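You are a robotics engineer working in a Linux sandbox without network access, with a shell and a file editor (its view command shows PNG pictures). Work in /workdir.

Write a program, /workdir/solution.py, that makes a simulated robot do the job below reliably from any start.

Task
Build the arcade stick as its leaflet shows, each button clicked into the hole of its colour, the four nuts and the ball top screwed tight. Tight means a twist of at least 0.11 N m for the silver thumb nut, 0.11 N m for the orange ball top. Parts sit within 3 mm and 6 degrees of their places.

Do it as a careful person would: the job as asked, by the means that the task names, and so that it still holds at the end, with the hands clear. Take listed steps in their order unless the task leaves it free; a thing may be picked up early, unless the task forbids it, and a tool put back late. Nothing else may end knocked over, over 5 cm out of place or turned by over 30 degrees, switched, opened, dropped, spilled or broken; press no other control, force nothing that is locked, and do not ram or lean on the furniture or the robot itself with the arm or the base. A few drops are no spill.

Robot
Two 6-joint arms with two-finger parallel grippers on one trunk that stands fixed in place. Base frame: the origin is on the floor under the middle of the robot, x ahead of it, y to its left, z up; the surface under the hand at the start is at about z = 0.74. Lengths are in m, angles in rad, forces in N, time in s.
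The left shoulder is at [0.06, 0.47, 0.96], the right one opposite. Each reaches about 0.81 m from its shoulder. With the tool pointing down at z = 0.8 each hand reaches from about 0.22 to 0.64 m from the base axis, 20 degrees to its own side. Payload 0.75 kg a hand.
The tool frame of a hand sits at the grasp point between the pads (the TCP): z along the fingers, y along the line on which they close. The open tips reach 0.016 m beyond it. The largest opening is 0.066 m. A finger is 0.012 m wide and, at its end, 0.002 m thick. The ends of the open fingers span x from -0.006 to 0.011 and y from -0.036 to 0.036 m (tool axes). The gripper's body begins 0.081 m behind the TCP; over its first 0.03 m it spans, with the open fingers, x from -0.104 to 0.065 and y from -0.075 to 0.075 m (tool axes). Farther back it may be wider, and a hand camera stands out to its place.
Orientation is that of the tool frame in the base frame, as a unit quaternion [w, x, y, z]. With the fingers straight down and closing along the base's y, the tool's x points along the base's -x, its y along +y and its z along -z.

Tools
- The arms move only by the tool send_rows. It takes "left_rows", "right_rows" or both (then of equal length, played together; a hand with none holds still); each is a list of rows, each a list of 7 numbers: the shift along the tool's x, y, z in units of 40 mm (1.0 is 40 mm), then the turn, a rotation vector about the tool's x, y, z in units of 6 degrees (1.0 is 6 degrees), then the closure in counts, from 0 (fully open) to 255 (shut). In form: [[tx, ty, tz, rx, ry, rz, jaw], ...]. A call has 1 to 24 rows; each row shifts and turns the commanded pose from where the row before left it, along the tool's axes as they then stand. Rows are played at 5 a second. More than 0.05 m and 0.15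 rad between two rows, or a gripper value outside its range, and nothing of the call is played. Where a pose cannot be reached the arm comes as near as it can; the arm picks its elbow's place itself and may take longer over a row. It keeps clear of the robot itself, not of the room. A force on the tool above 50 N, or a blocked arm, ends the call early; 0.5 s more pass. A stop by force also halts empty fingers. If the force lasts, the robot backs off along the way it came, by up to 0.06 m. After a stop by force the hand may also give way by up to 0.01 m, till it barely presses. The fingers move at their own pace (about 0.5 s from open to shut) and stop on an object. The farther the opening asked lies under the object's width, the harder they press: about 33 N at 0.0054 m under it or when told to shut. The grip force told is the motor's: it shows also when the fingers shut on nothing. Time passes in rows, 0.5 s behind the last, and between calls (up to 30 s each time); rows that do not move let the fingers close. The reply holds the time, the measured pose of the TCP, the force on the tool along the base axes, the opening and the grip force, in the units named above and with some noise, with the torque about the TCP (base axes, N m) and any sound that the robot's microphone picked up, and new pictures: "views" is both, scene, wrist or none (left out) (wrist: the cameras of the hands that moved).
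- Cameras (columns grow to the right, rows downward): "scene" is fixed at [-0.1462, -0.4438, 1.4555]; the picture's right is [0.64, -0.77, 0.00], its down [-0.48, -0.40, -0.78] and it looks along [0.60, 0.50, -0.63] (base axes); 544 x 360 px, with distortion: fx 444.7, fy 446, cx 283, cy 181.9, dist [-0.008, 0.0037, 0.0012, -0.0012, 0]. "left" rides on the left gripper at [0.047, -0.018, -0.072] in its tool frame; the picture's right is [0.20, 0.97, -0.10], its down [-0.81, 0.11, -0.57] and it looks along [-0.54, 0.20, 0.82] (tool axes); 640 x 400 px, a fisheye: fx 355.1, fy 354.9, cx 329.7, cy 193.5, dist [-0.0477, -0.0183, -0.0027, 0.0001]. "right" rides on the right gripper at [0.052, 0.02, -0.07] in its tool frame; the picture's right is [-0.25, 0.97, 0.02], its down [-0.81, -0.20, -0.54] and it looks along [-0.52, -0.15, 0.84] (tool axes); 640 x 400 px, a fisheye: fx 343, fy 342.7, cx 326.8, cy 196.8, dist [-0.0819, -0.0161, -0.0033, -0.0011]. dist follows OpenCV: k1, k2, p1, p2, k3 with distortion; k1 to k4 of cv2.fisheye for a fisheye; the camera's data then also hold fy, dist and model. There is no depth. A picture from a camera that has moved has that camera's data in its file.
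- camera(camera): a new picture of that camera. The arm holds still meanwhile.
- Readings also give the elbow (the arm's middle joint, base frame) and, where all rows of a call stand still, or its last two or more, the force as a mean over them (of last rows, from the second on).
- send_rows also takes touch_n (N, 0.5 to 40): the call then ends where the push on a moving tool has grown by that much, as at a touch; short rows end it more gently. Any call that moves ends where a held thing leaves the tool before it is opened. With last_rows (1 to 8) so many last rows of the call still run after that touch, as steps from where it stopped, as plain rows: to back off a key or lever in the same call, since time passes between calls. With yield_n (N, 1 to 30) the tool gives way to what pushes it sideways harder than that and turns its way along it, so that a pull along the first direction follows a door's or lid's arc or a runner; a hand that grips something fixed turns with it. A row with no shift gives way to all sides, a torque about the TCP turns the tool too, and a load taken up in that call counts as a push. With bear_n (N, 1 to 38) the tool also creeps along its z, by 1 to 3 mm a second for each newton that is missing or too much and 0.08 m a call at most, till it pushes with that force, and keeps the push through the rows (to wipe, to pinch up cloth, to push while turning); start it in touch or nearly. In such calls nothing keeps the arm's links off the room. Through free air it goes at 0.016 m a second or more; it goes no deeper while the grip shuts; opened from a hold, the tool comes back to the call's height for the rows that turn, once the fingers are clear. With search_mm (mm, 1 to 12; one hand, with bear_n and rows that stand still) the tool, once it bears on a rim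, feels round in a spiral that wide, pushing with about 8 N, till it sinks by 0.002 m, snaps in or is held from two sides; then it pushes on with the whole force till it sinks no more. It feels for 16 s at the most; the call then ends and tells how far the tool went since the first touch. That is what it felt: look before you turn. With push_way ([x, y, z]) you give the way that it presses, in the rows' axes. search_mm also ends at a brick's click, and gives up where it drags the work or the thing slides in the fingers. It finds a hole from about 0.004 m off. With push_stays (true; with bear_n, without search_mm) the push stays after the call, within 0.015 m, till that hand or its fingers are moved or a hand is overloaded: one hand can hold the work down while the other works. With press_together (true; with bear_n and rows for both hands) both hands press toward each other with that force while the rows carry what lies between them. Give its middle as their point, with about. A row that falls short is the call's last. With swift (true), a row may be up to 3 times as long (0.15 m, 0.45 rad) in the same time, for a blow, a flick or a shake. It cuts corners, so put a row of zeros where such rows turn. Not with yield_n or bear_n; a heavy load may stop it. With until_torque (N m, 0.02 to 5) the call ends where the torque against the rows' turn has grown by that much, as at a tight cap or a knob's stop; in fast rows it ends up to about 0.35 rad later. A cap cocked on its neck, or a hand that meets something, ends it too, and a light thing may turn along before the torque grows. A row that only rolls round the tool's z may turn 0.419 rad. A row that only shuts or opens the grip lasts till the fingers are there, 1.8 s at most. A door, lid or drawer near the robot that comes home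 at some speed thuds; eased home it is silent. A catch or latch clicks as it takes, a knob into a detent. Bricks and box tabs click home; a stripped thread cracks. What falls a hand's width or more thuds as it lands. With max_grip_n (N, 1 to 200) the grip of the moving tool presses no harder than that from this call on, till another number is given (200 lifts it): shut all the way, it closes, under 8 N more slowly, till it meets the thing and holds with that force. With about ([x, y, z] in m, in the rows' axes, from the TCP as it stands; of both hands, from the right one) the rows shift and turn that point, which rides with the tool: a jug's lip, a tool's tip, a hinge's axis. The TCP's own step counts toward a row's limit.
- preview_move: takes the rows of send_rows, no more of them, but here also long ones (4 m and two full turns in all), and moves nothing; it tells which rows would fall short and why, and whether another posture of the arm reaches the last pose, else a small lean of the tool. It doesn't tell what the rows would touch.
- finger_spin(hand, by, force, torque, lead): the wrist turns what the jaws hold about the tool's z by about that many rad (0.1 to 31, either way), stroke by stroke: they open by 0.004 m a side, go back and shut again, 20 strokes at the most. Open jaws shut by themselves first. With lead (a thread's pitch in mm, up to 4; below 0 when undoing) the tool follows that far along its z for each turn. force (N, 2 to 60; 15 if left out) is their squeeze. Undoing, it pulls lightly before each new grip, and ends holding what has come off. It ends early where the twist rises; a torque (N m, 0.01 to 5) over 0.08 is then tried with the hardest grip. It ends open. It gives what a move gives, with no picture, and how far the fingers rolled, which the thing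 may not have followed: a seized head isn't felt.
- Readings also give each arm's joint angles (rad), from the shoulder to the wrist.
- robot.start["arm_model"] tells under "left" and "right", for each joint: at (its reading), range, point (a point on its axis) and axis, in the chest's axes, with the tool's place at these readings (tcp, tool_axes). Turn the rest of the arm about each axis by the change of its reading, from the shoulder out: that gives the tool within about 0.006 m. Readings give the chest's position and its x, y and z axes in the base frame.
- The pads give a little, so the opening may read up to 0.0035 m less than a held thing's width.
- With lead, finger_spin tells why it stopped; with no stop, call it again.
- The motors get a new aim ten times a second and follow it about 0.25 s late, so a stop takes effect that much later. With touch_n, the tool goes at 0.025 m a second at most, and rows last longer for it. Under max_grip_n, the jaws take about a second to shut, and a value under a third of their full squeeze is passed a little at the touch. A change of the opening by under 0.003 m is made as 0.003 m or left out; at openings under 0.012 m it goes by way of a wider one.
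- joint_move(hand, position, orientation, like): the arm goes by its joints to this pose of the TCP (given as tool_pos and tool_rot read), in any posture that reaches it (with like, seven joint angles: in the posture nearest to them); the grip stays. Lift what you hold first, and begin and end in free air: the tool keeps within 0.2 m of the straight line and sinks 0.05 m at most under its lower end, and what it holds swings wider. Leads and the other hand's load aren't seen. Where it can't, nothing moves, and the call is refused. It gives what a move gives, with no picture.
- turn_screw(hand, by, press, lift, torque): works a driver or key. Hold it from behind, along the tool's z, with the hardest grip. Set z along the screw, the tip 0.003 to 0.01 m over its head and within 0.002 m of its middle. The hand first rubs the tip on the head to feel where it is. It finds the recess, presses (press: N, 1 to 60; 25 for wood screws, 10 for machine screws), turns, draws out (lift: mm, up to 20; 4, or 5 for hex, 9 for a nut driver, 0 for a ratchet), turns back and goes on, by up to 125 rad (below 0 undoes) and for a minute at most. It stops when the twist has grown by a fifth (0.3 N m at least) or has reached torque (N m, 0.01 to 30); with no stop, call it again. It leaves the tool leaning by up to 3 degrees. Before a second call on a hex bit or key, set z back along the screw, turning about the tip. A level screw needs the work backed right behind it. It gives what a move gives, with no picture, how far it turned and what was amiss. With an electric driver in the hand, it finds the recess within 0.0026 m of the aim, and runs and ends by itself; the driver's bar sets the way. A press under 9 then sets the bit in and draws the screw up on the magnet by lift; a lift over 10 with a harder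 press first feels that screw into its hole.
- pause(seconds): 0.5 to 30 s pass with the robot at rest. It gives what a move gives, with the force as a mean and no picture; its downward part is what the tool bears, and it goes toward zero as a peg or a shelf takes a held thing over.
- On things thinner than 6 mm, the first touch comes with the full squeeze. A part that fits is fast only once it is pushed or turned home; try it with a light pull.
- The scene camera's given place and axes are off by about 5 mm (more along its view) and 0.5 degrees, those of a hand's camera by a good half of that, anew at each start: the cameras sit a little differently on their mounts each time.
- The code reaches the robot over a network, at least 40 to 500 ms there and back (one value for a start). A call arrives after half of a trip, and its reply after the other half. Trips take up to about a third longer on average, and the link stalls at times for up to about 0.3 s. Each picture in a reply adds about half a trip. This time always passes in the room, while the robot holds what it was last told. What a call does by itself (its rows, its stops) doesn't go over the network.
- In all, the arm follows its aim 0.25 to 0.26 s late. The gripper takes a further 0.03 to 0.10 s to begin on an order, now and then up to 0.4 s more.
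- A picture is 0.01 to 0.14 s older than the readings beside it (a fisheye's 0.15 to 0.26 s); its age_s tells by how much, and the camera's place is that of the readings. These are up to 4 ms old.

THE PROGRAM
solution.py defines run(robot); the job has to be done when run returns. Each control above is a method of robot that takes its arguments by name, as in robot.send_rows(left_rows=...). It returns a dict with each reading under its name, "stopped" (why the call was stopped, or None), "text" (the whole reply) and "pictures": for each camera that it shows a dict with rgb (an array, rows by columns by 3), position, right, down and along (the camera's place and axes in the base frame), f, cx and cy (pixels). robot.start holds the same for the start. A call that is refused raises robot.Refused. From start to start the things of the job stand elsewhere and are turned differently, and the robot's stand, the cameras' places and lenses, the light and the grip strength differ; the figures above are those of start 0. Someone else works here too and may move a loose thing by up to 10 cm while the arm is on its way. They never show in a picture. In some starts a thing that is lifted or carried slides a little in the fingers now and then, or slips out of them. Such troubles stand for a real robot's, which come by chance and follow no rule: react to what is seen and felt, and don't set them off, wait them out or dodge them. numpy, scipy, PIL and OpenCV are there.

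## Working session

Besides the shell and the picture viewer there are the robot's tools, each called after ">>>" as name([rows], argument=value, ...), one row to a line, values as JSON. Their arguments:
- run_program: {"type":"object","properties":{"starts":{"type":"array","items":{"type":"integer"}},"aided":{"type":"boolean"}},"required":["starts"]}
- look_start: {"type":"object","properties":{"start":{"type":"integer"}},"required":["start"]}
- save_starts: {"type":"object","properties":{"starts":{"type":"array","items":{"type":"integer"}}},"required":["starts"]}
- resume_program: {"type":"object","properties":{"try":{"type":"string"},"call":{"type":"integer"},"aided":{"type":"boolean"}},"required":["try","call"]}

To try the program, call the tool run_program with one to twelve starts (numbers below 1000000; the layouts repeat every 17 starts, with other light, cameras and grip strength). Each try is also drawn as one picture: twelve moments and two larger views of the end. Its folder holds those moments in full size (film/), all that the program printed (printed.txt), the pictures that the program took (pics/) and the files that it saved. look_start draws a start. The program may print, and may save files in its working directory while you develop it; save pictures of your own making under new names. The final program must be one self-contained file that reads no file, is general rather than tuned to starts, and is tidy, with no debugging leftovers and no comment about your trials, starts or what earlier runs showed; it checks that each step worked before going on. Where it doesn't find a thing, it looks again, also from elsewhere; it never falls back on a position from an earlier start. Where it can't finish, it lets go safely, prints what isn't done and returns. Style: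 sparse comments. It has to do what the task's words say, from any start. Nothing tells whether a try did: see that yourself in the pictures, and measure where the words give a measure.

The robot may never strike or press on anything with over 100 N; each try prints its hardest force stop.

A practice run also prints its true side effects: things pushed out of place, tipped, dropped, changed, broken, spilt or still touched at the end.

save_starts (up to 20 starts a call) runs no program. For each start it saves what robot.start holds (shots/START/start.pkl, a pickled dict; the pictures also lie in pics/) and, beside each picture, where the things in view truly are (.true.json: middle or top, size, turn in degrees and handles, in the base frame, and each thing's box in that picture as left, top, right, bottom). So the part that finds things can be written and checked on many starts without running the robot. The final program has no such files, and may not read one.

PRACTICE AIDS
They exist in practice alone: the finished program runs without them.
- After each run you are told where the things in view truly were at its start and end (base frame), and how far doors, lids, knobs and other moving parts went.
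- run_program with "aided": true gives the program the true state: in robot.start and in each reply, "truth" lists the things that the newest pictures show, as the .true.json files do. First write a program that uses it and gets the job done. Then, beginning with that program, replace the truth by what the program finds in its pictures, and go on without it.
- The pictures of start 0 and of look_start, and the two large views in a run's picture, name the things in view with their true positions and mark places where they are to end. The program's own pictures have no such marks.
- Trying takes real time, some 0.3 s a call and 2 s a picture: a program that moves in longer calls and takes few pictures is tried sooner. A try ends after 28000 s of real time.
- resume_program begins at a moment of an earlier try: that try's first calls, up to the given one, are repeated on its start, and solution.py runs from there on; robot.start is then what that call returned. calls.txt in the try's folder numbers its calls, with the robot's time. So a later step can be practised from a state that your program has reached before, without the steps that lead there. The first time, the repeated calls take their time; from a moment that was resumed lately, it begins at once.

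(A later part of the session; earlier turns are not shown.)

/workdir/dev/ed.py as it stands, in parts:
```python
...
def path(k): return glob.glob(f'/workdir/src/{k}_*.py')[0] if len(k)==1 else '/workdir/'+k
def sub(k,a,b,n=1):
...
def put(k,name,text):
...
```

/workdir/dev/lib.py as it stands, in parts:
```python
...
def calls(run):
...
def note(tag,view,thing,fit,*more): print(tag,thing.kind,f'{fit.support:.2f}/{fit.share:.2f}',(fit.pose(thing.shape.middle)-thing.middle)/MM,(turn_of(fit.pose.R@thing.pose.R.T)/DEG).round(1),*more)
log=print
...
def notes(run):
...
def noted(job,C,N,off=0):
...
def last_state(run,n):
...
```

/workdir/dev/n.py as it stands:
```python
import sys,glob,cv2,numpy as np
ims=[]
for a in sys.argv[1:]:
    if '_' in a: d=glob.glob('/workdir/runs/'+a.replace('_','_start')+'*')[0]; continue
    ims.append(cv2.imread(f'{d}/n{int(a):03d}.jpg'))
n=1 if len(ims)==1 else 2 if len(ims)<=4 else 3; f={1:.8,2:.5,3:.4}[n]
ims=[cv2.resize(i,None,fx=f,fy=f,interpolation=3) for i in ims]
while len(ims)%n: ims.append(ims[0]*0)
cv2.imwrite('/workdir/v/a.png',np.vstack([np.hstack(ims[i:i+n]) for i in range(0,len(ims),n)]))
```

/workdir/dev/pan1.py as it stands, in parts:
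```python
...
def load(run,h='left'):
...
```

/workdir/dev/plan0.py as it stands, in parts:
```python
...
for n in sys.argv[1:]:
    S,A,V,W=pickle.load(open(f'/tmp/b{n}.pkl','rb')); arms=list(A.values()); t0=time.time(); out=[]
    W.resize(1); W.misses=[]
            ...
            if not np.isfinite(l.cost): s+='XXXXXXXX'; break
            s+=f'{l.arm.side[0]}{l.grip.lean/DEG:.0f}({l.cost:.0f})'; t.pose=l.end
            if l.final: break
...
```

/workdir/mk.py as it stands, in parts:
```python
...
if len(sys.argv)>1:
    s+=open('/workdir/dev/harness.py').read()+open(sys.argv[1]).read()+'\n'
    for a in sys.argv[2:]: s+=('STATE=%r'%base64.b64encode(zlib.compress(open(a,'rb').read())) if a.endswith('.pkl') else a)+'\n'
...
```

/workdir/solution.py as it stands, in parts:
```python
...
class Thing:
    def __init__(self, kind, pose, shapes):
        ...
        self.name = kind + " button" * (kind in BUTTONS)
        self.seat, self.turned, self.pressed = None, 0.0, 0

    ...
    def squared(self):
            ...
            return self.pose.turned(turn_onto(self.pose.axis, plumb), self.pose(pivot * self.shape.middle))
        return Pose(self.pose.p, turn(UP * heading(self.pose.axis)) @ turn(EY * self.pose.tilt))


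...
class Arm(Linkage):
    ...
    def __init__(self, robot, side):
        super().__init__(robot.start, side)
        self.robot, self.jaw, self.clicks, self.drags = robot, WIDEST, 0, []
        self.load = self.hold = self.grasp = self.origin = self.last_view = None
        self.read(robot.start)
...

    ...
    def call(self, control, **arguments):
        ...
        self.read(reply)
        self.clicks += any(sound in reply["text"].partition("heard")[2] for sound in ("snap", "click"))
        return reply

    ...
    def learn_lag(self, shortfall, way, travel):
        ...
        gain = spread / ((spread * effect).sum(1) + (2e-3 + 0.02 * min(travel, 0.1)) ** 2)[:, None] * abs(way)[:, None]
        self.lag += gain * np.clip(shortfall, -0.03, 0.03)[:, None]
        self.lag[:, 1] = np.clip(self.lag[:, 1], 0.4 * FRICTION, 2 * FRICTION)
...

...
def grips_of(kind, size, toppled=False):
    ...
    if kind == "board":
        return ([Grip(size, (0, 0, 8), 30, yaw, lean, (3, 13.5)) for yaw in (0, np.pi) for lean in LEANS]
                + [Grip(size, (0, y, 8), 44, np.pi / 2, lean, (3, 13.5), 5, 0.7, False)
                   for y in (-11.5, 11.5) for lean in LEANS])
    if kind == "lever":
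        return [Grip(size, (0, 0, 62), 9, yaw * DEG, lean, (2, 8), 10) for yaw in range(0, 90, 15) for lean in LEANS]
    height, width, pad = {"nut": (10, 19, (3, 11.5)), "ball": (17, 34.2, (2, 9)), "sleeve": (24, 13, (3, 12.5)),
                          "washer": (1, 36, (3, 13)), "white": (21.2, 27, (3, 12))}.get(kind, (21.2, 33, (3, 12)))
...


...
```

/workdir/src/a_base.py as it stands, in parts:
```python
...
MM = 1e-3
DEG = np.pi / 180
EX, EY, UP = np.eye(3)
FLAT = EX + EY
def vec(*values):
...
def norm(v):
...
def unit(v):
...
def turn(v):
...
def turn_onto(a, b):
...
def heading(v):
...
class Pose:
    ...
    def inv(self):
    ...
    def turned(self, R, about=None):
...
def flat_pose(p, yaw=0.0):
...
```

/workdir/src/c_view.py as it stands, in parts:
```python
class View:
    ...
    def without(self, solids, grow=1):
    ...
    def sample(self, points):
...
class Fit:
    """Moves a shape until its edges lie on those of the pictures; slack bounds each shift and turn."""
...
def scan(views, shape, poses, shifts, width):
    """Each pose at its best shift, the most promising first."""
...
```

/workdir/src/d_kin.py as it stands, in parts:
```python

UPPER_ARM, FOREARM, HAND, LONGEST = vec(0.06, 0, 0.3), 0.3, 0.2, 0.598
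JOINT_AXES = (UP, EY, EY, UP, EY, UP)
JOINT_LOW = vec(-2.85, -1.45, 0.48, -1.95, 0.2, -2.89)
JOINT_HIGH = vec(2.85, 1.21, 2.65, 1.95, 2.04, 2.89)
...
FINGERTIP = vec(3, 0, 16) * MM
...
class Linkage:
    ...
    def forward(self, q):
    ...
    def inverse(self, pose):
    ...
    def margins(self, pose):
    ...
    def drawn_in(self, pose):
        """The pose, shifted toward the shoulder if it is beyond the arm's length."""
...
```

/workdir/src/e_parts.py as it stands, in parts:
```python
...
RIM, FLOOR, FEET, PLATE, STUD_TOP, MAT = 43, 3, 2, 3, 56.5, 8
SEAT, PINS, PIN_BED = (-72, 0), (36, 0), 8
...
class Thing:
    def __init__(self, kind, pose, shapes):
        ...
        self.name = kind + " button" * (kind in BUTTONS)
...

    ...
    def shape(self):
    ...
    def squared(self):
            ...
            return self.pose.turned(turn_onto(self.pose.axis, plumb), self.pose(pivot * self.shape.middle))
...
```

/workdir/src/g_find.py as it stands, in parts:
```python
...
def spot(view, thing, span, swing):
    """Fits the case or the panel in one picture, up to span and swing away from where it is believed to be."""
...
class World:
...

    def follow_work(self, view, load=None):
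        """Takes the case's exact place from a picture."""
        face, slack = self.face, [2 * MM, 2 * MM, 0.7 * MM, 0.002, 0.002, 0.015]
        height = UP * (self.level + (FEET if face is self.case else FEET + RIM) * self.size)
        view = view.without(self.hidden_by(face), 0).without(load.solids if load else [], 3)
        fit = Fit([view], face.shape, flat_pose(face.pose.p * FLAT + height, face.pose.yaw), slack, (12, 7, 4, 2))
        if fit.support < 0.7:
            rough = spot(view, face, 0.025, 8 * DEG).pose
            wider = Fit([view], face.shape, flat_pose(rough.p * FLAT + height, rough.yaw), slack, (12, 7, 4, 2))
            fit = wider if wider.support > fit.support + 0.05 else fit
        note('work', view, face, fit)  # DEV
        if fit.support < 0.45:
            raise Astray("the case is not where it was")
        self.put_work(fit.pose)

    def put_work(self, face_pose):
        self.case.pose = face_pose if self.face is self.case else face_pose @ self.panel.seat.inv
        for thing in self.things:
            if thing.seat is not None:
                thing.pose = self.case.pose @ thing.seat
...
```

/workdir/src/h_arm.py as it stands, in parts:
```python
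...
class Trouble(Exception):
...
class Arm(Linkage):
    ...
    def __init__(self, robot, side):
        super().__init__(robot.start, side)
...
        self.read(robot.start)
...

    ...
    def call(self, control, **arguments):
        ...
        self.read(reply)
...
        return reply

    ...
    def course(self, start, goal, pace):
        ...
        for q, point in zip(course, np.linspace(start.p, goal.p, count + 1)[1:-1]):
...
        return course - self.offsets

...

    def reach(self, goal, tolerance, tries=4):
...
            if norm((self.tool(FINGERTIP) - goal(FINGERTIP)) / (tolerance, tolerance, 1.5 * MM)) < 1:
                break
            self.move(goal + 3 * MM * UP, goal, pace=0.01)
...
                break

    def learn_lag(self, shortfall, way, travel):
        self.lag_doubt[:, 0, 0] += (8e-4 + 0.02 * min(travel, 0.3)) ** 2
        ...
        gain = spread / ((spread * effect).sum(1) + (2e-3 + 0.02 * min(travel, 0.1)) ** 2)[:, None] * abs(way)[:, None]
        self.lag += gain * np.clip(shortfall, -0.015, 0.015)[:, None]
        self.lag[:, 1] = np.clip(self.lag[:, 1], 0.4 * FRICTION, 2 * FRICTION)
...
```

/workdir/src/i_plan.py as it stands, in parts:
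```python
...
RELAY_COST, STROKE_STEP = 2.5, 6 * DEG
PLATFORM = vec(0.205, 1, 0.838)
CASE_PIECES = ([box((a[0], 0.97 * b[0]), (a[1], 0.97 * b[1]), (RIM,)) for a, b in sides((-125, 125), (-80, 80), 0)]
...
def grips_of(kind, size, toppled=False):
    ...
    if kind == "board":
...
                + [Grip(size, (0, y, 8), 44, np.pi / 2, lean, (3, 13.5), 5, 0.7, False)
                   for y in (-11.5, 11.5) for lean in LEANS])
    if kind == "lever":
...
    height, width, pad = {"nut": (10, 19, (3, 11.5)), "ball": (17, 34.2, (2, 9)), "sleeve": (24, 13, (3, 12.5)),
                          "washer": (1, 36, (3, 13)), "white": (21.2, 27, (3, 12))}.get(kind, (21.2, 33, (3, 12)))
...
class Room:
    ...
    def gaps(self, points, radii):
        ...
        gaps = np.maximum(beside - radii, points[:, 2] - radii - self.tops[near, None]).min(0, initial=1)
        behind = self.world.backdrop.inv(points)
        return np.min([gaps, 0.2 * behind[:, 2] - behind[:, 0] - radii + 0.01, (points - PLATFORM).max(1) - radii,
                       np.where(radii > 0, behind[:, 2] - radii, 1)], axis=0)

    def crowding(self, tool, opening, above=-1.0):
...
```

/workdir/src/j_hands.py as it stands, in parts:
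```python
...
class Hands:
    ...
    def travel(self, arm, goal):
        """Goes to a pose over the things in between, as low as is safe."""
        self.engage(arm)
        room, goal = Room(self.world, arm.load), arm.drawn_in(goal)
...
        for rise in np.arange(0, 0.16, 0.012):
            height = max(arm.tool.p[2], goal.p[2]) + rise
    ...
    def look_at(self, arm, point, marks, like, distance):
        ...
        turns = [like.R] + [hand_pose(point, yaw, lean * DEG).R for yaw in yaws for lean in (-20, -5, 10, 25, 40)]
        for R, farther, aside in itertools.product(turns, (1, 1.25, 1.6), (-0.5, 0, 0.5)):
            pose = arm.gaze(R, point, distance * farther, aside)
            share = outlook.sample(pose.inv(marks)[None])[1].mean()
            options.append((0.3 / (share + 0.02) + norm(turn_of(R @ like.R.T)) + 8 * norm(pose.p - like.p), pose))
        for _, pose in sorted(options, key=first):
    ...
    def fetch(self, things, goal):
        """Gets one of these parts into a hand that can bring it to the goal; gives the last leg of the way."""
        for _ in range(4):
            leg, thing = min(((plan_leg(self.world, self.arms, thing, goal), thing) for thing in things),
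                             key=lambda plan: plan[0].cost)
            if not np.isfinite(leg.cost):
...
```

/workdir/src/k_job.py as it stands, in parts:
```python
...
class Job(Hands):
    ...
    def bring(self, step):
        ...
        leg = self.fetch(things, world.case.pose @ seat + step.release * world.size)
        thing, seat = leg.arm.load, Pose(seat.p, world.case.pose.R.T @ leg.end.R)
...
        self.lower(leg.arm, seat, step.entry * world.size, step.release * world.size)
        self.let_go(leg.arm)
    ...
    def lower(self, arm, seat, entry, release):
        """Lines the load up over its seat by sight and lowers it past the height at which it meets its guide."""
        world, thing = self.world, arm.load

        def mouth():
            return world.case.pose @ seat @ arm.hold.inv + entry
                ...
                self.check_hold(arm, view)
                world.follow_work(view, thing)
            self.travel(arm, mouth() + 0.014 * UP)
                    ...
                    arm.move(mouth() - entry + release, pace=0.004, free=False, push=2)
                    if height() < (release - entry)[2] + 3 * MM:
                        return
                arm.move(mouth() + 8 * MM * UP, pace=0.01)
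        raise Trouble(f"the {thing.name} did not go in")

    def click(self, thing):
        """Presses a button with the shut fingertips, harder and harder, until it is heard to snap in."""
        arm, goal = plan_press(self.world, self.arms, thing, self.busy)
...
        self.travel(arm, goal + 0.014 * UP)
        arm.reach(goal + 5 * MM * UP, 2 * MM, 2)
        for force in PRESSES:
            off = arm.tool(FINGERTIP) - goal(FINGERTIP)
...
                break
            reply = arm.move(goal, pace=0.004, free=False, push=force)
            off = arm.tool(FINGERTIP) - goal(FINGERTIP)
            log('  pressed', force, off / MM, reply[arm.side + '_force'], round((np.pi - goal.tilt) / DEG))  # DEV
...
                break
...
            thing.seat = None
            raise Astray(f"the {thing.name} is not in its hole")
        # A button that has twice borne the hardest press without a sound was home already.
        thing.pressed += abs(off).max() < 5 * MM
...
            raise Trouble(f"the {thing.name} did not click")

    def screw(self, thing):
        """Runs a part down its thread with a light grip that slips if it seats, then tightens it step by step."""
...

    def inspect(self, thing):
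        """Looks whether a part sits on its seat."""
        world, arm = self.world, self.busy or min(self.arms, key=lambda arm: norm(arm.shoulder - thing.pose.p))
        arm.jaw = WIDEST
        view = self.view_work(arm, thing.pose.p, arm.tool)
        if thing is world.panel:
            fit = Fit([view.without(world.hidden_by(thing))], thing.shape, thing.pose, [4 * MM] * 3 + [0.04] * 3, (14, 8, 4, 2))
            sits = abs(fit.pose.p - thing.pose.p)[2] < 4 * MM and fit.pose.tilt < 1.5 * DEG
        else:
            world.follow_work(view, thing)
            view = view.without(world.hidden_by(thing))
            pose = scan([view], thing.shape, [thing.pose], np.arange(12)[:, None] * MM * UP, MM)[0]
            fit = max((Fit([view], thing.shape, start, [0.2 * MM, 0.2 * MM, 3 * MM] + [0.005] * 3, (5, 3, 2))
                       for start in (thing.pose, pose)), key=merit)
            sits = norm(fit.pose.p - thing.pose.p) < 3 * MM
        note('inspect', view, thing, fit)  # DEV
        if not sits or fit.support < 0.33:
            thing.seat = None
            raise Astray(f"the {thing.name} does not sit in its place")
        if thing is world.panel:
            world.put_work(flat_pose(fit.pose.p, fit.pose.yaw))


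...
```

View /workdir/v/a.png

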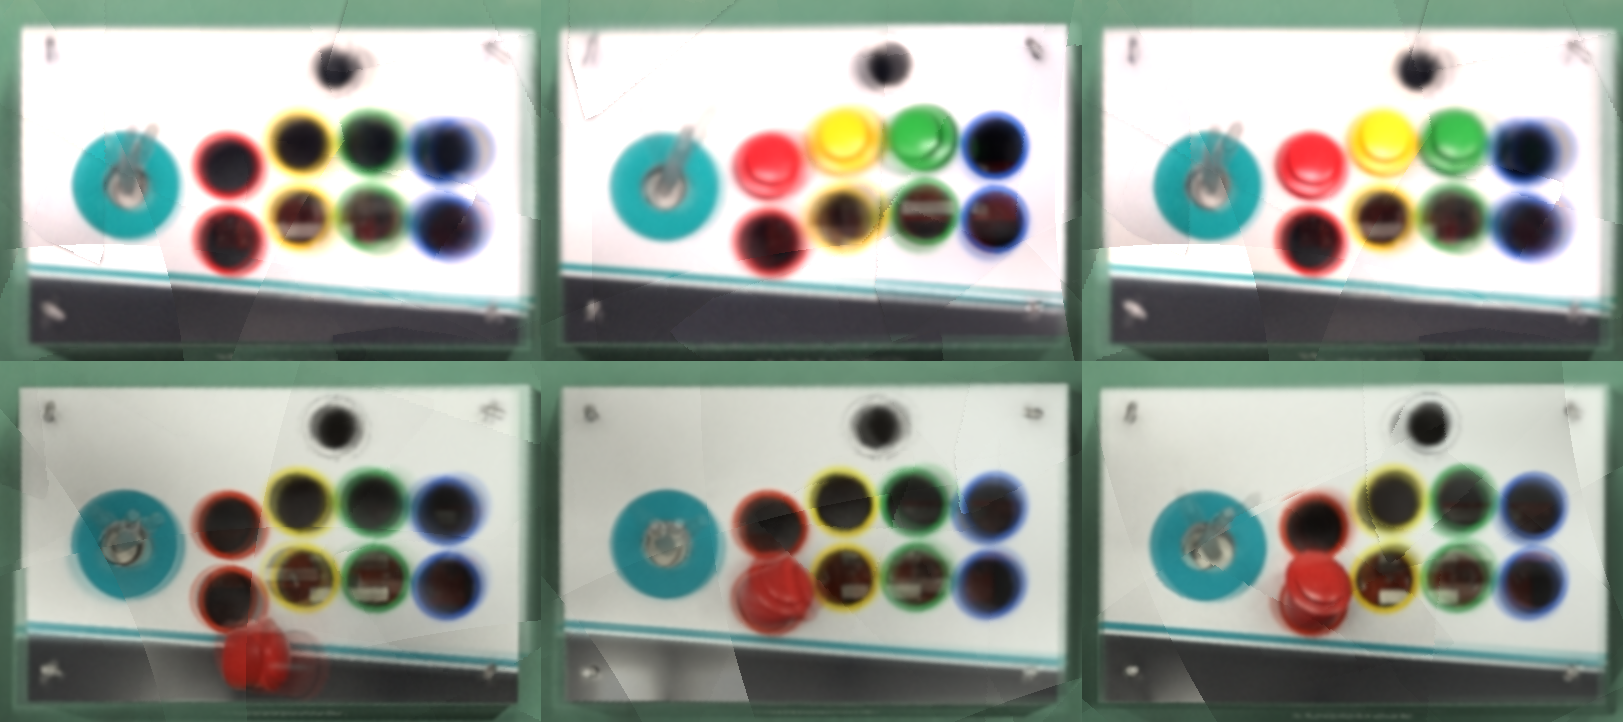

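```bash
cd /workdir && cat > /tmp/e.py <<'E'
import sys; sys.path.insert(0,'/workdir/dev')
from ed import *
sub('e','''        return Pose(self.pose.p, turn(UP * heading(self.pose.axis)) @ turn(EY * self.pose.tilt))
''','''        across, level = self.pose.R[:, 1], unit(np.cross(UP, self.pose.axis))
        return self.pose.turned(turn_onto(across, level if level @ across > 0 else -level))
''')
sub('e','self.seat, self.turned, self.pressed = None, 0.0, 0','self.seat, self.turned, self.pressed, self.clicked = None, 0.0, 0, False')
sub('h','self.robot, self.jaw, self.clicks, self.drags = robot, WIDEST, 0, []','self.robot, self.jaw, self.drags = robot, WIDEST, []')
sub('h','self.load = self.hold = self.grasp = self.origin = self.last_view = None','self.load = self.hold = self.grasp = self.origin = self.last_view = self.fitted = None')
sub('h','''        self.clicks += any(sound in reply["text"].partition("heard")[2] for sound in ("snap", "click"))
''','''        if self.fitted is not None:
            self.fitted.clicked |= any(sound in reply["text"].partition("heard")[2] for sound in ("snap", "click"))
''')
sub('h','''            for _ in range(4):
                q[:3] = self.inverse(self.drawn_in(Pose(point, self.forward(q).R)))[:3]
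''','''            for free in (3, 3, 2, 2):
                tool, frames = self.frames(q)
                levers = np.cross(frames[:free, 1], tool.p - frames[:free, 0])
                q[:free] += np.linalg.lstsq(levers.T, point - tool.p, rcond=0.02)[0]
                q[2] = max(q[2], JOINT_LOW[2] + self.offsets[2])
''')
put('h','reach','''
    def reach(self, goal, tolerance, tries=4):
        """Comes down on the goal until it is met or something is in the way; from one side the friction repeats itself."""
        lag = self.lag.copy()
        for attempt in range(tries):
            if norm((self.tool(FINGERTIP) - goal(FINGERTIP)) / (tolerance, tolerance, 1.5 * MM)) < 1:
                break
            self.move(goal + 3 * MM * UP, goal, pace=0.01)
            if (self.tool.p - goal.p)[2] > (4 if attempt else 9) * MM:
                self.lag = lag
                break
''')
sub('h','np.clip(shortfall, -0.03, 0.03)','np.clip(shortfall, -0.015, 0.015)')
sub('i','''        return ([Grip(size, (0, 0, 8), 30, yaw, lean, (3, 13.5)) for yaw in (0, np.pi) for lean in LEANS]
''','''        return ([Grip(size, (0, 0, 8 + 2.5 * abs(np.sin(lean))), 30, yaw, lean, (3, 13.5)) for yaw in (0, np.pi) for lean in LEANS]
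''')
sub('i','''        return [Grip(size, (0, 0, 62), 9, yaw * DEG, lean, (2, 8), 10) for yaw in range(0, 90, 15) for lean in LEANS]
''','''        return ([Grip(size, (0, 0, 23), 52, 0, lean, (3, 12)) for lean in LEANS]
                + [Grip(size, (0, 0, 62), 9, yaw * DEG, lean, (2, 8), 10, 2) for yaw in range(0, 90, 15) for lean in LEANS])
''')
sub('j','''        self.engage(arm)
        room, goal = Room(self.world, arm.load), arm.drawn_in(goal)
''','''        self.engage(arm)
        room, goal = Room(self.world, arm.load), arm.drawn_in(goal)
        if arm.margins(goal).min() < -0.15:
            raise Trouble(f"the {arm.side} arm cannot bend that way")
''')
sub('k','''        thing, seat = leg.arm.load, Pose(seat.p, world.case.pose.R.T @ leg.end.R)
''','''        thing, seat = leg.arm.load, Pose(seat.p, world.case.pose.R.T @ leg.end.R)
        leg.arm.fitted = thing
''')
put('k','click','''
    def click(self, thing):
        """Presses a button with the shut fingertips, harder and harder, until it is heard to snap in."""
        arm, goal = plan_press(self.world, self.arms, thing, self.busy)
        arm.jaw, arm.fitted = 4 * MM, thing
        self.travel(arm, goal + 0.014 * UP)
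        arm.reach(goal + 5 * MM * UP, 2 * MM, 2)
        for force in PRESSES:
            off = arm.tool(FINGERTIP) - goal(FINGERTIP)
            if not -9 * MM < off[2] < 12 * MM:
                break
            reply = arm.move(goal, pace=0.004, free=False, push=force)
            off = arm.tool(FINGERTIP) - goal(FINGERTIP)
            log('  pressed', force, off / MM, reply[arm.side + '_force'], round((np.pi - goal.tilt) / DEG))  # DEV
            if thing.clicked or max(norm(off[:2]), off[2]) > 5 * MM or norm(reply[arm.side + "_force"]) > 42:
                break
        arm.move(goal + (0.02 + max(off[2], 0)) * UP, pace=0.01)
        if not -9 * MM < off[2] < 5 * MM:
            thing.seat = None
            raise Astray(f"the {thing.name} is not in its hole")
        # A button that has twice borne the hardest press without a sound was home already.
        thing.pressed += abs(off).max() < 5 * MM
        if not thing.clicked and thing.pressed < 2:
            raise Trouble(f"the {thing.name} did not click")
''')
E
python3 /tmp/e.py; cat > /tmp/a.py <<'E'
import sys; sys.path.insert(0,'/workdir/dev')
from lib import *
job=last_state('036_start116',45); a=job.arms[0]; rng=np.random.default_rng(0)
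def rp():
    while True:
        p=vec(rng.uniform(.22,.65),rng.uniform(-.2,.55),.85); P=hand_pose(p,heading(p-a.shoulder)+rng.normal()*.8,rng.choice(LEANS))
        if np.isfinite(strain(a,P)): return P
D=[]
for k in range(300):
    A,B=rp(),rp(); c=a.course(A,B,.012); P=np.array([a.forward(q+a.offsets).p for q in c]); L=np.linspace(A.p,B.p,len(c)+1)[1:]
    D.append(((P-L)[:,2].min(),(P-L)[:,2].max(),norm((P-L)[:,:2]).max(),abs(np.diff(c,axis=0)).max() if len(c)>1 else 0,np.minimum(c-JOINT_LOW,JOINT_HIGH-c).min()))
print(np.percentile(np.array(D)*[1e3,1e3,1e3,1,1],[0,2,10,50,90,98,100],axis=0))
print(a.inverse(a.drawn_in(hand_pose((.9,.4,.8),0))))
E
OMP_NUM_THREADS=1 python3 /tmp/a.py
```

```text
[[-0.    0.    0.    0.02  0.  ]
 [-0.    0.    0.    0.02  0.02]
 [-0.    0.    0.    0.04  0.09]
 [ 0.    0.    0.    0.04  0.29]
 [ 0.    0.03  0.09  0.05  0.55]
 [ 0.    0.22  0.87  0.06  0.64]
 [ 0.    3.09  9.59  0.07  0.73]]
[-0.08  1.15  0.52  0.    1.47 -0.08]
```

```bash
cd /workdir && cat > /tmp/e.py <<'E'
import sys; sys.path.insert(0,'/workdir/dev')
from ed import *
sub('h','q[2] = max(q[2], JOINT_LOW[2] + self.offsets[2])','q[2] = max(q[2], STRAIGHTEST)')
sub('d','UPPER_ARM, FOREARM, HAND, LONGEST = vec(0.06, 0, 0.3), 0.3, 0.2, 0.598','UPPER_ARM, FOREARM, HAND, LONGEST, STRAIGHTEST = vec(0.06, 0, 0.3), 0.3, 0.2, 0.598, 0.52')
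E
python3 /tmp/e.py; python3 dev/n.py 036_116 8 7 036_128 18 20
```

```text
(no output)
```

View /workdir/v/a.png

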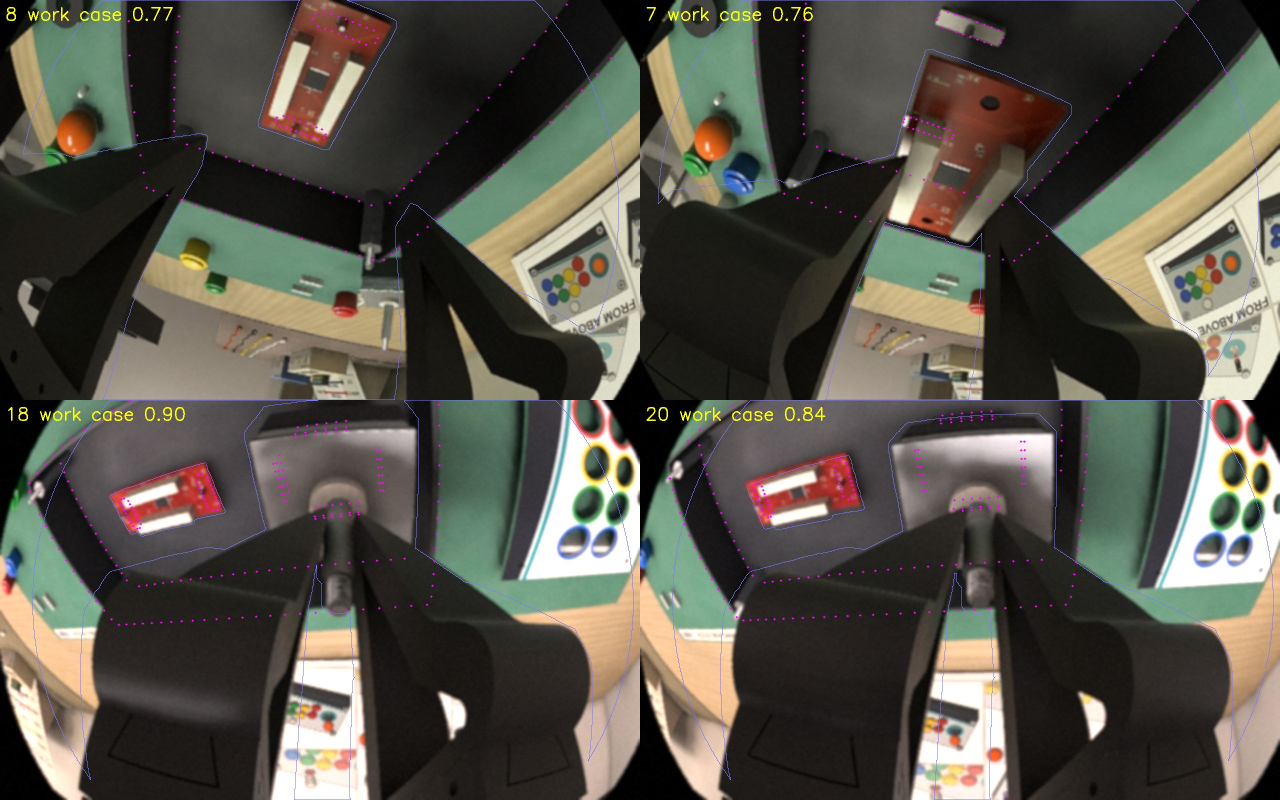

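```bash
cd /workdir && cat > /tmp/a.py <<'E'
import sys; sys.path.insert(0,'/workdir/dev')
from lib import *
np.set_printoptions(precision=1)
for run in ('034_start119','034_start121','036_start116','036_start128'):
    C=calls(run); N=notes(run); print(run); ref=last_state(run,45).world.case.pose
    for k,n in N.items():
        if n[2]=='work' and n[3]=='case':
            job=last_state(run,n[1]-1); W=job.world; v,kind,p0,p1=noted(job,C,n); out=[]
            for slack,re in(([1*MM,1*MM,.4*MM,.002,.002,.008],(5,3,2)),([2*MM,2*MM,.3*MM,.002,.002,.015],(12,7,4,2))):
                f=Fit([v],W.case.shape,ref,slack,re); out+=[f'{f.support:.2f}/{f.share:.2f}',(f.pose.p-ref.p)/MM,f.doubt[:3]/MM]
            print(' ',k,*out)
        if n[2]=='inspect' and n[3] in('board','lever'):
            job=last_state(run,n[1]-1); W=job.world; v,kind,p0,p1=noted(job,C,n)
            p=Pose(ref(vec(*(PINS+(PIN_BED,) if kind=='board' else SEAT+(FLOOR,)))*W.size),p0.R)
            f=Fit([v],W.shapes[kind],p,[3*MM]*3+[.04]*3,(10,6,4,2)); print('    ',k,kind,f'{f.support:.2f}',(f.pose.p-p.p)/MM,round(f.pose.tilt/DEG,1),f.doubt[:3]/MM)
E
OMP_NUM_THREADS=1 python3 /tmp/a.py
```

```text
034_start119
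  4 0.88/0.31 [-0.4  0.7 -0.4] [0.1 0.1 0.1] 0.88/0.31 [-0.4  0.7 -0.3] [0.1 0.1 0.1]
  5 0.90/0.24 [-0.5  0.7 -0.1] [0.1 0.1 0.1] 0.89/0.24 [-0.5  0.7 -0.1] [0.1 0.1 0.1]
     6 board 0.76 [-1.  -0.   0.9] 1.0 [0.  0.2 0.5]
  12 0.82/0.17 [ 0.7  0.3 -0.1] [0.1 0.1 0.2] 0.83/0.17 [ 0.7  0.3 -0.1] [0.1 0.1 0.1]
  13 0.94/0.32 [0.5 0.4 0. ] [0.1 0.1 0.1] 0.93/0.32 [0.5 0.4 0. ] [0.1 0.1 0.1]
     14 lever 0.90 [ 2.1  0.2 -1.8] 1.0 [0.1 0.1 0.3]
034_start121
  6 0.78/0.27 [ 0.3  0.2 -0.4] [0.1 0.1 0.1] 0.78/0.26 [ 0.2  0.2 -0.4] [0.1 0.1 0.1]
  7 0.79/0.26 [ 0.3  0.2 -0.3] [0.1 0.2 0.1] 0.79/0.26 [ 0.3  0.3 -0.2] [0.1 0.2 0.1]
     8 board 0.79 [0.5 0.3 0.2] 0.1 [0.  0.1 0.3]
  14 0.81/0.32 [-0.   0.5  0.1] [0.1 0.1 0.1] 0.81/0.32 [-0.   0.5  0.1] [0.1 0.1 0.1]
  15 0.92/0.36 [ 0.2  0.4 -0.2] [0.1 0.1 0.2] 0.91/0.36 [ 0.2  0.4 -0.2] [0.1 0.1 0.1]
     16 lever 0.93 [ 0.7  0.1 -2.1] 0.2 [0.2 0.1 0.5]
036_start116
  7 0.76/0.31 [ 0.5 -0.2  0.1] [0.1 0.1 0.1] 0.76/0.31 [ 0.5 -0.2  0.1] [0.1 0.1 0.1]
  8 0.79/0.28 [ 0.3 -0.4  0.2] [0.2 0.3 0.1] 0.69/0.29 [ 0.7 -3.4 -1.2] [0.2 0.4 0.2]
     9 board 0.76 [-0.3 -0.5  0.5] 0.2 [0.  0.2 0.3]
  17 0.83/0.31 [-0.2  0.1  0.4] [0.1 0.1 0.2] 0.83/0.31 [-0.1  0.1  0.4] [0.1 0.1 0.2]
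  19 0.84/0.32 [0.  0.  0.5] [0.1 0.1 0.2] 0.84/0.32 [0.1 0.  0.4] [0.1 0.1 0.2]
  21 0.85/0.29 [-0.2  0.2  0.5] [0.1 0.1 0.2] 0.85/0.28 [-0.2  0.2  0.4] [0.1 0.1 0.2]
  22 0.85/0.33 [0.1 0.3 0.1] [0.2 0.1 0.2] 0.85/0.33 [0.1 0.3 0.1] [0.2 0.1 0.2]
     23 lever 0.74 [ 0.5  0.8 -0.7] 0.9 [0.1 0.1 0.4]
036_start128
  9 0.81/0.22 [ 0.8 -0.9  0.2] [0.3 0.8 0.1] 0.79/0.22 [ 0.7 -1.6  0.2] [0.3 1.  0.1]
  10 0.76/0.29 [ 0.8 -0.8  0.4] [0.2 0.4 0.1] 0.77/0.29 [ 0.8 -0.8  0.4] [0.2 0.5 0.1]
     11 board 0.77 [ 0.4 -0.2  1.1] 0.1 [0.1 0.3 0.2]
  18 0.89/0.15 [ 2.9 -0.2  0.4] [0.3 0.1 0.2] 0.91/0.15 [ 3.1 -0.2  0.3] [0.3 0.1 0.2]
  20 0.84/0.18 [-0.1  0.6  0.4] [0.2 0.1 0.2] 0.84/0.18 [-0.   0.6  0.3] [0.2 0.1 0.2]
  22 0.77/0.52 [-0.2  0.3  0.5] [0.1 0.1 0.1] 0.77/0.52 [-0.1  0.3  0.5] [0.1 0.1 0.1]
  23 0.87/0.25 [-0.3  0.5  0.3] [0.3 0.1 0.2] 0.88/0.25 [-0.3  0.5  0.3] [0.3 0.1 0.2]
     24 lever 0.79 [ 0.6 -0.2 -0.4] 0.1 [0.2 0.1 0.3]
```

```bash
cd /workdir && cat > /tmp/e.py <<'E'
import sys; sys.path.insert(0,'/workdir/dev')
from ed import *
put('g','follow_work','''
    def follow_work(self, view, load=None):
        """Takes the case's exact place from a picture; a larger shift is believed only where it fits clearly better."""
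        face, slack = self.face, vec(2 * MM, 2 * MM, 0.7 * MM, 0.002, 0.002, 0.015)
        height = UP * (self.level + (FEET if face is self.case else FEET + RIM) * self.size)
        view = view.without(self.hidden_by(face), 0).without(load.solids if load else [], 3)

        def fitted(pose, slack, reaches):
            return Fit([view], face.shape, flat_pose(pose.p * FLAT + height, pose.yaw), slack, reaches)

        fit, wider = fitted(face.pose, slack / (5, 5, 1, 1, 1, 3), (4, 3, 2)), fitted(face.pose, slack, (12, 7, 4, 2))
        if max(fit.support, wider.support) < 0.7:
            wider = max(wider, fitted(spot(view, face, 0.025, 8 * DEG).pose, slack, (12, 7, 4, 2)), key=merit)
        fit = wider if wider.support > fit.support + 0.03 else fit
        note('work', view, face, fit)  # DEV
        if fit.support < 0.45:
            raise Astray("the case is not where it was")
        self.put_work(fit.pose)
''')
sub('j','''(1, 1.25, 1.6), (-0.5, 0, 0.5)):
            pose = arm.gaze(R, point, distance * farther, aside)
            share = outlook.sample(pose.inv(marks)[None])[1].mean()
''','''(1, 1.25, 1.6), (-0.6, 0, 0.6)):
            pose = arm.gaze(R, point, distance * farther, aside)
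            share = np.average(outlook.sample(pose.inv(marks)[None])[1][0], weights=(norm(marks - point) + 0.04) ** -2)
''')
put('k','inspect','''
    def inspect(self, thing):
        """Looks whether a part sits on its seat."""
        world, arm = self.world, self.busy or min(self.arms, key=lambda arm: norm(arm.shoulder - thing.pose.p))
        arm.jaw = WIDEST
        view = self.view_work(arm, thing.pose.p, arm.tool)
        if thing is not world.panel:
            world.follow_work(view, thing)
        view = view.without(world.hidden_by(thing))
        if thing.kind in SYMMETRY:
            fit = Fit([view], thing.shape, thing.pose, [4 * MM] * 3 + [0.04] * 3, (12, 7, 4, 2))
        else:
            pose = scan([view], thing.shape, [thing.pose], np.arange(12)[:, None] * MM * UP, MM)[0]
            fit = max((Fit([view], thing.shape, start, [0.2 * MM, 0.2 * MM, 3 * MM] + [0.005] * 3, (5, 3, 2))
                       for start in (thing.pose, pose)), key=merit)
        note('inspect', view, thing, fit)  # DEV
        if (fit.pose.p - thing.pose.p)[2] > 3 * MM or fit.pose.tilt * thing.shape.radius > 3.5 * MM or fit.support < 0.33:
            thing.seat = None
            raise Astray(f"the {thing.name} does not sit in its place")
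        if thing is world.panel:
            world.put_work(flat_pose(fit.pose.p, fit.pose.yaw))
''')
sub('k','''                    if height() < (release - entry)[2] + 3 * MM:
                        return
''','''                    if height() > deep:
                        arm.rub(mouth(), width)
                    if height() < deep:
                        return
''')
sub('k','''        world, thing = self.world, arm.load

        def mouth''','''        world, thing, deep = self.world, arm.load, (release - entry)[2] + 3 * MM

        def mouth''')
E
python3 /tmp/e.py; cut -c1-260 runs/035_start119/log.txt | head -60; cut -c1-200 runs/035_start119/printed.txt | head -40
```

```text
0@0 ('down', 0.1, 0.0) left hand would fall short: row 2 (row 2: the arm would meet the robot's body; short by 0.046 m and 0.0 rad; no clear posture reaches the last pose from here)
0@0 ('down', 0.14, 0.0) left hand would fall short: row 2 (row 2: the arm would meet the robot's body; short by 0.046 m and 0.0 rad; no clear posture reaches the last pose from here)
0@0 ('down', 0.16, 0.0) left hand would fall short: row 2 (row 2: the arm would meet the robot's body; short by 0.044 m and 0.0 rad; no clear posture reaches the last pose from here)
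0@0 ('down', 0.18, 0.0) left hand would fall short: row 2 (row 2: the arm would meet the robot's body; short by 0.045 m and 0.0 rad; no clear posture reaches the last pose from here)
0@0 ('down', 0.2, 0.0) left hand would fall short: row 2 (row 2: the arm would meet the robot's body; short by 0.045 m and 0.0 rad; no clear posture reaches the last pose from here)
0@0 ('down', 0.22, 0.0) left hand would fall short: row 2 (row 2: the arm would meet the robot's body; short by 0.015 m and 0.0 rad; no clear posture reaches the last pose from here; it does with the tool turned by [-0.14, 0
0@0 ('down', 0.1, 0.2) left hand would fall short: row 2 (row 2: the arm would meet the robot's body; short by 0.051 m and 0.0 rad; no clear posture reaches the last pose from here)
0@0 ('down', 0.14, 0.2) left hand would fall short: row 2 (row 2: the arm would meet the robot's body; short by 0.049 m and 0.0 rad; no clear posture reaches the last pose from here)
0@0 ('down', 0.16, 0.2) left hand would fall short: row 2 (row 2: the arm would meet the robot's body; short by 0.049 m and 0.0 rad; no clear posture reaches the last pose from here)
0@0 ('down', 0.18, 0.2) left hand would fall short: row 2 (row 2: the arm would meet the robot's body; short by 0.049 m and 0.0 rad; no clear posture reaches the last pose from here)
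0@0 ('down', 0.2, 0.2) left hand would fall short: row 2 (row 2: the arm would meet the robot's body; short by 0.048 m and 0.0 rad; no clear posture reaches the last pose from here)
0@0 ('down', 0.22, 0.2) left hand would fall short: row 2 (row 2: the arm would meet the robot's body; short by 0.02 m and 0.0 rad; no clear posture reaches the last pose from here; it does with the tool turned by [-0.14, 0.
0@0 ('in', 0.76, 0, 0) left hand would fall short: row 3 (row 3: the arm would meet the robot's body; short by 0.111 m and 0.0 rad; no clear posture reaches the last pose from here)
0@0 ('in', 0.76, 3.141592653589793, -45) left hand would fall short: row 3 (row 3: the arm would meet the robot's body; short by 0.237 m and 0.0 rad; no clear posture reaches the last pose from here)
0@0 ('in', 0.76, 0, 45) left hand would fall short: row 3 (row 3: the arm would meet the robot's body; short by 0.189 m and 0.0 rad; no clear posture reaches the last pose from here)
0@0 ('in', 0.76, -1.57, 0) left hand would fall short: row 3 (row 3: the arm would meet the robot's body; short by 0.138 m and 0.0 rad; no clear posture reaches the last pose from here)
0@0 ('in', 0.8, 0, 0) left hand would fall short: row 3 (row 3: the arm would meet the robot's body; short by 0.093 m and 0.0 rad; no clear posture reaches the last pose from here)
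0@0 ('in', 0.8, 3.141592653589793, -45) left hand would fall short: row 3 (row 3: the arm would meet the robot's body; short by 0.238 m and 0.0 rad; no clear posture reaches the last pose from here)
0@0 ('in', 0.8, 0, 45) left hand would fall short: row 3 (row 3: the arm would meet the robot's body; short by 0.178 m and 0.0 rad; no clear posture reaches the last pose from here)
0@0 ('in', 0.8, -1.57, 0) left hand would fall short: row 3 (row 3: the arm would meet the robot's body; short by 0.129 m and 0.0 rad; no clear posture reaches the last pose from here)
0@0 ('in', 0.84, 0, 0) left hand would fall short: row 3 (row 3: the arm would meet the robot's body; short by 0.084 m and 0.0 rad; no clear posture reaches the last pose from here)
0@0 ('in', 0.84, 3.141592653589793, -45) left hand would fall short: row 3 (row 3: the arm would meet the robot's body; short by 0.067 m and 0.0 rad; no clear posture reaches the last pose from here)
0@0 ('in', 0.84, 0, 45) left hand would fall short: row 3 (row 3: the arm would meet the robot's body; short by 0.078 m and 0.0 rad; no clear posture reaches the last pose from here)
0@0 ('in', 0.84, -1.57, 0) left hand would fall short: row 3 (row 3: the arm would meet the robot's body; short by 0.112 m and 0.0 rad; no clear posture reaches the last pose from here)
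0@0 ('in', 0.88, 0, 0) every row is in reach
0@0 ('in', 0.88, 3.141592653589793, -45) every row is in reach
0@0 ('in', 0.88, 0, 45) every row is in reach
0@0 ('in', 0.88, -1.57, 0) every row is in reach
0@0 ('in', 0.95, 0, 0) every row is in reach
0@0 ('in', 0.95, 3.141592653589793, -45) every row is in reach
0@0 ('in', 0.95, 0, 45) every row is in reach
0@0 ('in', 0.95, -1.57, 0) every row is in reach
```

View /workdir/runs/036_start116/film/00_0s.png

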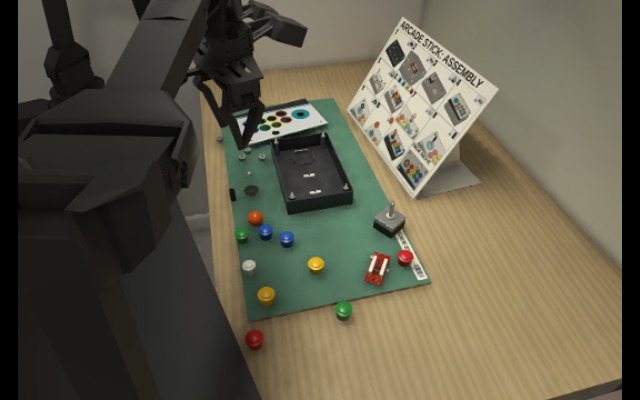

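```bash
cd /workdir && cat > /tmp/e.py <<'E'
import sys; sys.path.insert(0,'/workdir/dev')
from ed import *
sub('i','PLATFORM = vec(0.205, 1, 0.838)','PEDESTAL_EDGE = vec(0.205, 0, 0.838)')
sub('i','''        behind = self.world.backdrop.inv(points)
        return np.min([gaps, 0.2 * behind[:, 2] - behind[:, 0] - radii + 0.01, (points - PLATFORM).max(1) - radii,
                       np.where(radii > 0, behind[:, 2] - radii, 1)], axis=0)
''','''        (behind, _, high), (ahead, _, over) = self.world.backdrop.inv(points).T, (points - PEDESTAL_EDGE).T
        leaflet, pedestal, bench = 0.2 * high - behind + 0.01, np.maximum(ahead - 0.2 * over, over), high + (radii == 0)
        return np.minimum(gaps, np.min([leaflet, pedestal, bench], axis=0) - radii)
''')
sub('dev/plan0.py',"S,A,V,W=pickle.load(open(f'/tmp/b{n}.pkl','rb')); arms=list(A.values()); t0","""
    if '_' in n: J=last_state(n.replace('_','_start'),50); W,arms=J.world,J.arms; n=n.split('_')[1]
    else: S,A,V,W=pickle.load(open(f'/tmp/b{n}.pkl','rb')); arms=list(A.values())
    t0""")
sub('dev/plan0.py',"{l.grip.lean/DEG:.0f}(","{l.grip.lean/DEG:.0f}{chr(42)*(l.grip.cost==2)}(")
E
python3 /tmp/e.py; cd dev; export OMP_NUM_THREADS=1; (python3 plan0.py 036_116 102 103 104 105 106 107 108 109 > /tmp/p1 2>&1 & python3 plan0.py 110 111 112 113 114 115 117 118 > /tmp/p2 2>&1; wait); sort -n /tmp/p1 /tmp/p2 | cut -c1-330
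```

```text
                                              ~~~~~~~^^~~~~~~~~~~~~~~~
                                              ~~~~~~~^^~~~~~~~~~~~~~~~
    s+=f'{l.arm.side[0]}{l.grip.lean/DEG:.0f}{chr(42)*(l.grip.cost==2)}({l.cost:.0f})'; t.pose=l.end
    s+=f'{l.arm.side[0]}{l.grip.lean/DEG:.0f}{chr(42)*(l.grip.cost==2)}({l.cost:.0f})'; t.pose=l.end
  File "/workdir/dev/plan0.py", line 15, in <module>
  File "/workdir/dev/plan0.py", line 15, in <module>
Traceback (most recent call last):
Traceback (most recent call last):
TypeError: can't multiply sequence by non-int of type 'numpy.bool'
TypeError: can't multiply sequence by non-int of type 'numpy.bool'
```

```bash
cd /workdir/dev; sed -i 's/chr(42)\*(l.grip.cost==2)/chr(42)*int(l.grip.cost==2)/' plan0.py; export OMP_NUM_THREADS=1; cat > planall.sh <<'E'
cd /workdir/dev; export OMP_NUM_THREADS=1
python3 plan0.py 036_116 102 103 104 105 106 107 108 109 > /tmp/p1 2>&1 & python3 plan0.py 110 111 112 113 114 115 117 118 > /tmp/p2 2>&1; wait; sort -n /tmp/p1 /tmp/p2 | cut -c1-330
E
bash planall.sh
```

```text
0 boa:r-36(4) lev:r46*(12)l8(1) pan:l8(1) nut:l40(5)[r40 1.5] 5
1 boa:r16(2) lev:r8(7)l24(4) pan:l32(3) nut:l32(3)[l40 0.7] bal:r46(5)[l32 1.8] 2
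2 boa:r8(5)l16(1) lev:r24(4)l0(0) pan:l0(1) 4
3 boa:r8(5)l24(2) lev:l40*(8) pan:l0(1) nut:l32(3)[l40 1.5] nut_l-56(5)[l0 5.8] blu_r40(5) 6
4 boa:r32(3) lev:r8(4)l0(0) pan:l0(1) nut:l24(3)[r32 1.8] 3
5 boa:r0(5)l16(1) lev:l40*(8) pan:l0(1) nut:l32(3)[r40 1.6] 5
6 boa:r-24(3) lev:r16(5)l8(1) pan:l16(2) nut:r40(4)[r32 1.8] nut:l16(1)[l24 2.0] gre_r40(5) 3
7 boa:r24(2) lev:r16(5)l-12(1) pan:l0(1) nut:l32(3)[r32 2.0] bal:r46(5)[l0 5.8] 2
8 boa:r16(1) lev:r-46(7) pan:l8(1) nut:r24(2)[r16 2.0] 2
9 boa:r0(10)l40(6) lev:r24(6)l16(1) pan:l16(2) nut:l40(5)[r40 1.2] nut:l24(2)[l32 1.8] gre:r40(5) whi_r52(7) 6
10 boa:r8(4)l0(1) lev:l16(2) pan:l0(1) nut:l-36(4)[l32 1.7] whi_r46(5) 5
11 boa:r-36(8)l0(1) lev:l32(3) pan:l0(1) red_r88(7)l-46(4) gre_r40(7)l0(1) whi_r88(8)l-46(5) sle_l-88(8)l-46(4) 9
12 boa:r0(5)l16(1) lev:l24(5) pan:l0(1) nut:l24(2)[l32 1.7] 3
13 boa:r24(2) lev:r40*(8) pan:l32(6) nut:l32(3)[l40 0.7] bal:r46(5)[l32 1.8] 2
14 boa:r0(5)l24(2) lev:r16(4)l0(1) pan:l0(1) nut:l32(3)[r32 1.8] 5
15 boa:r16(2) lev:r40*(8) pan:l16(2) nut:l24(2)[l32 1.9] sle_r-56(5) 2
16 boa:r32(7)l16(1) lev:l52*(12) pan:l0(1) nut:l32(3)[l40 1.4] 4
```

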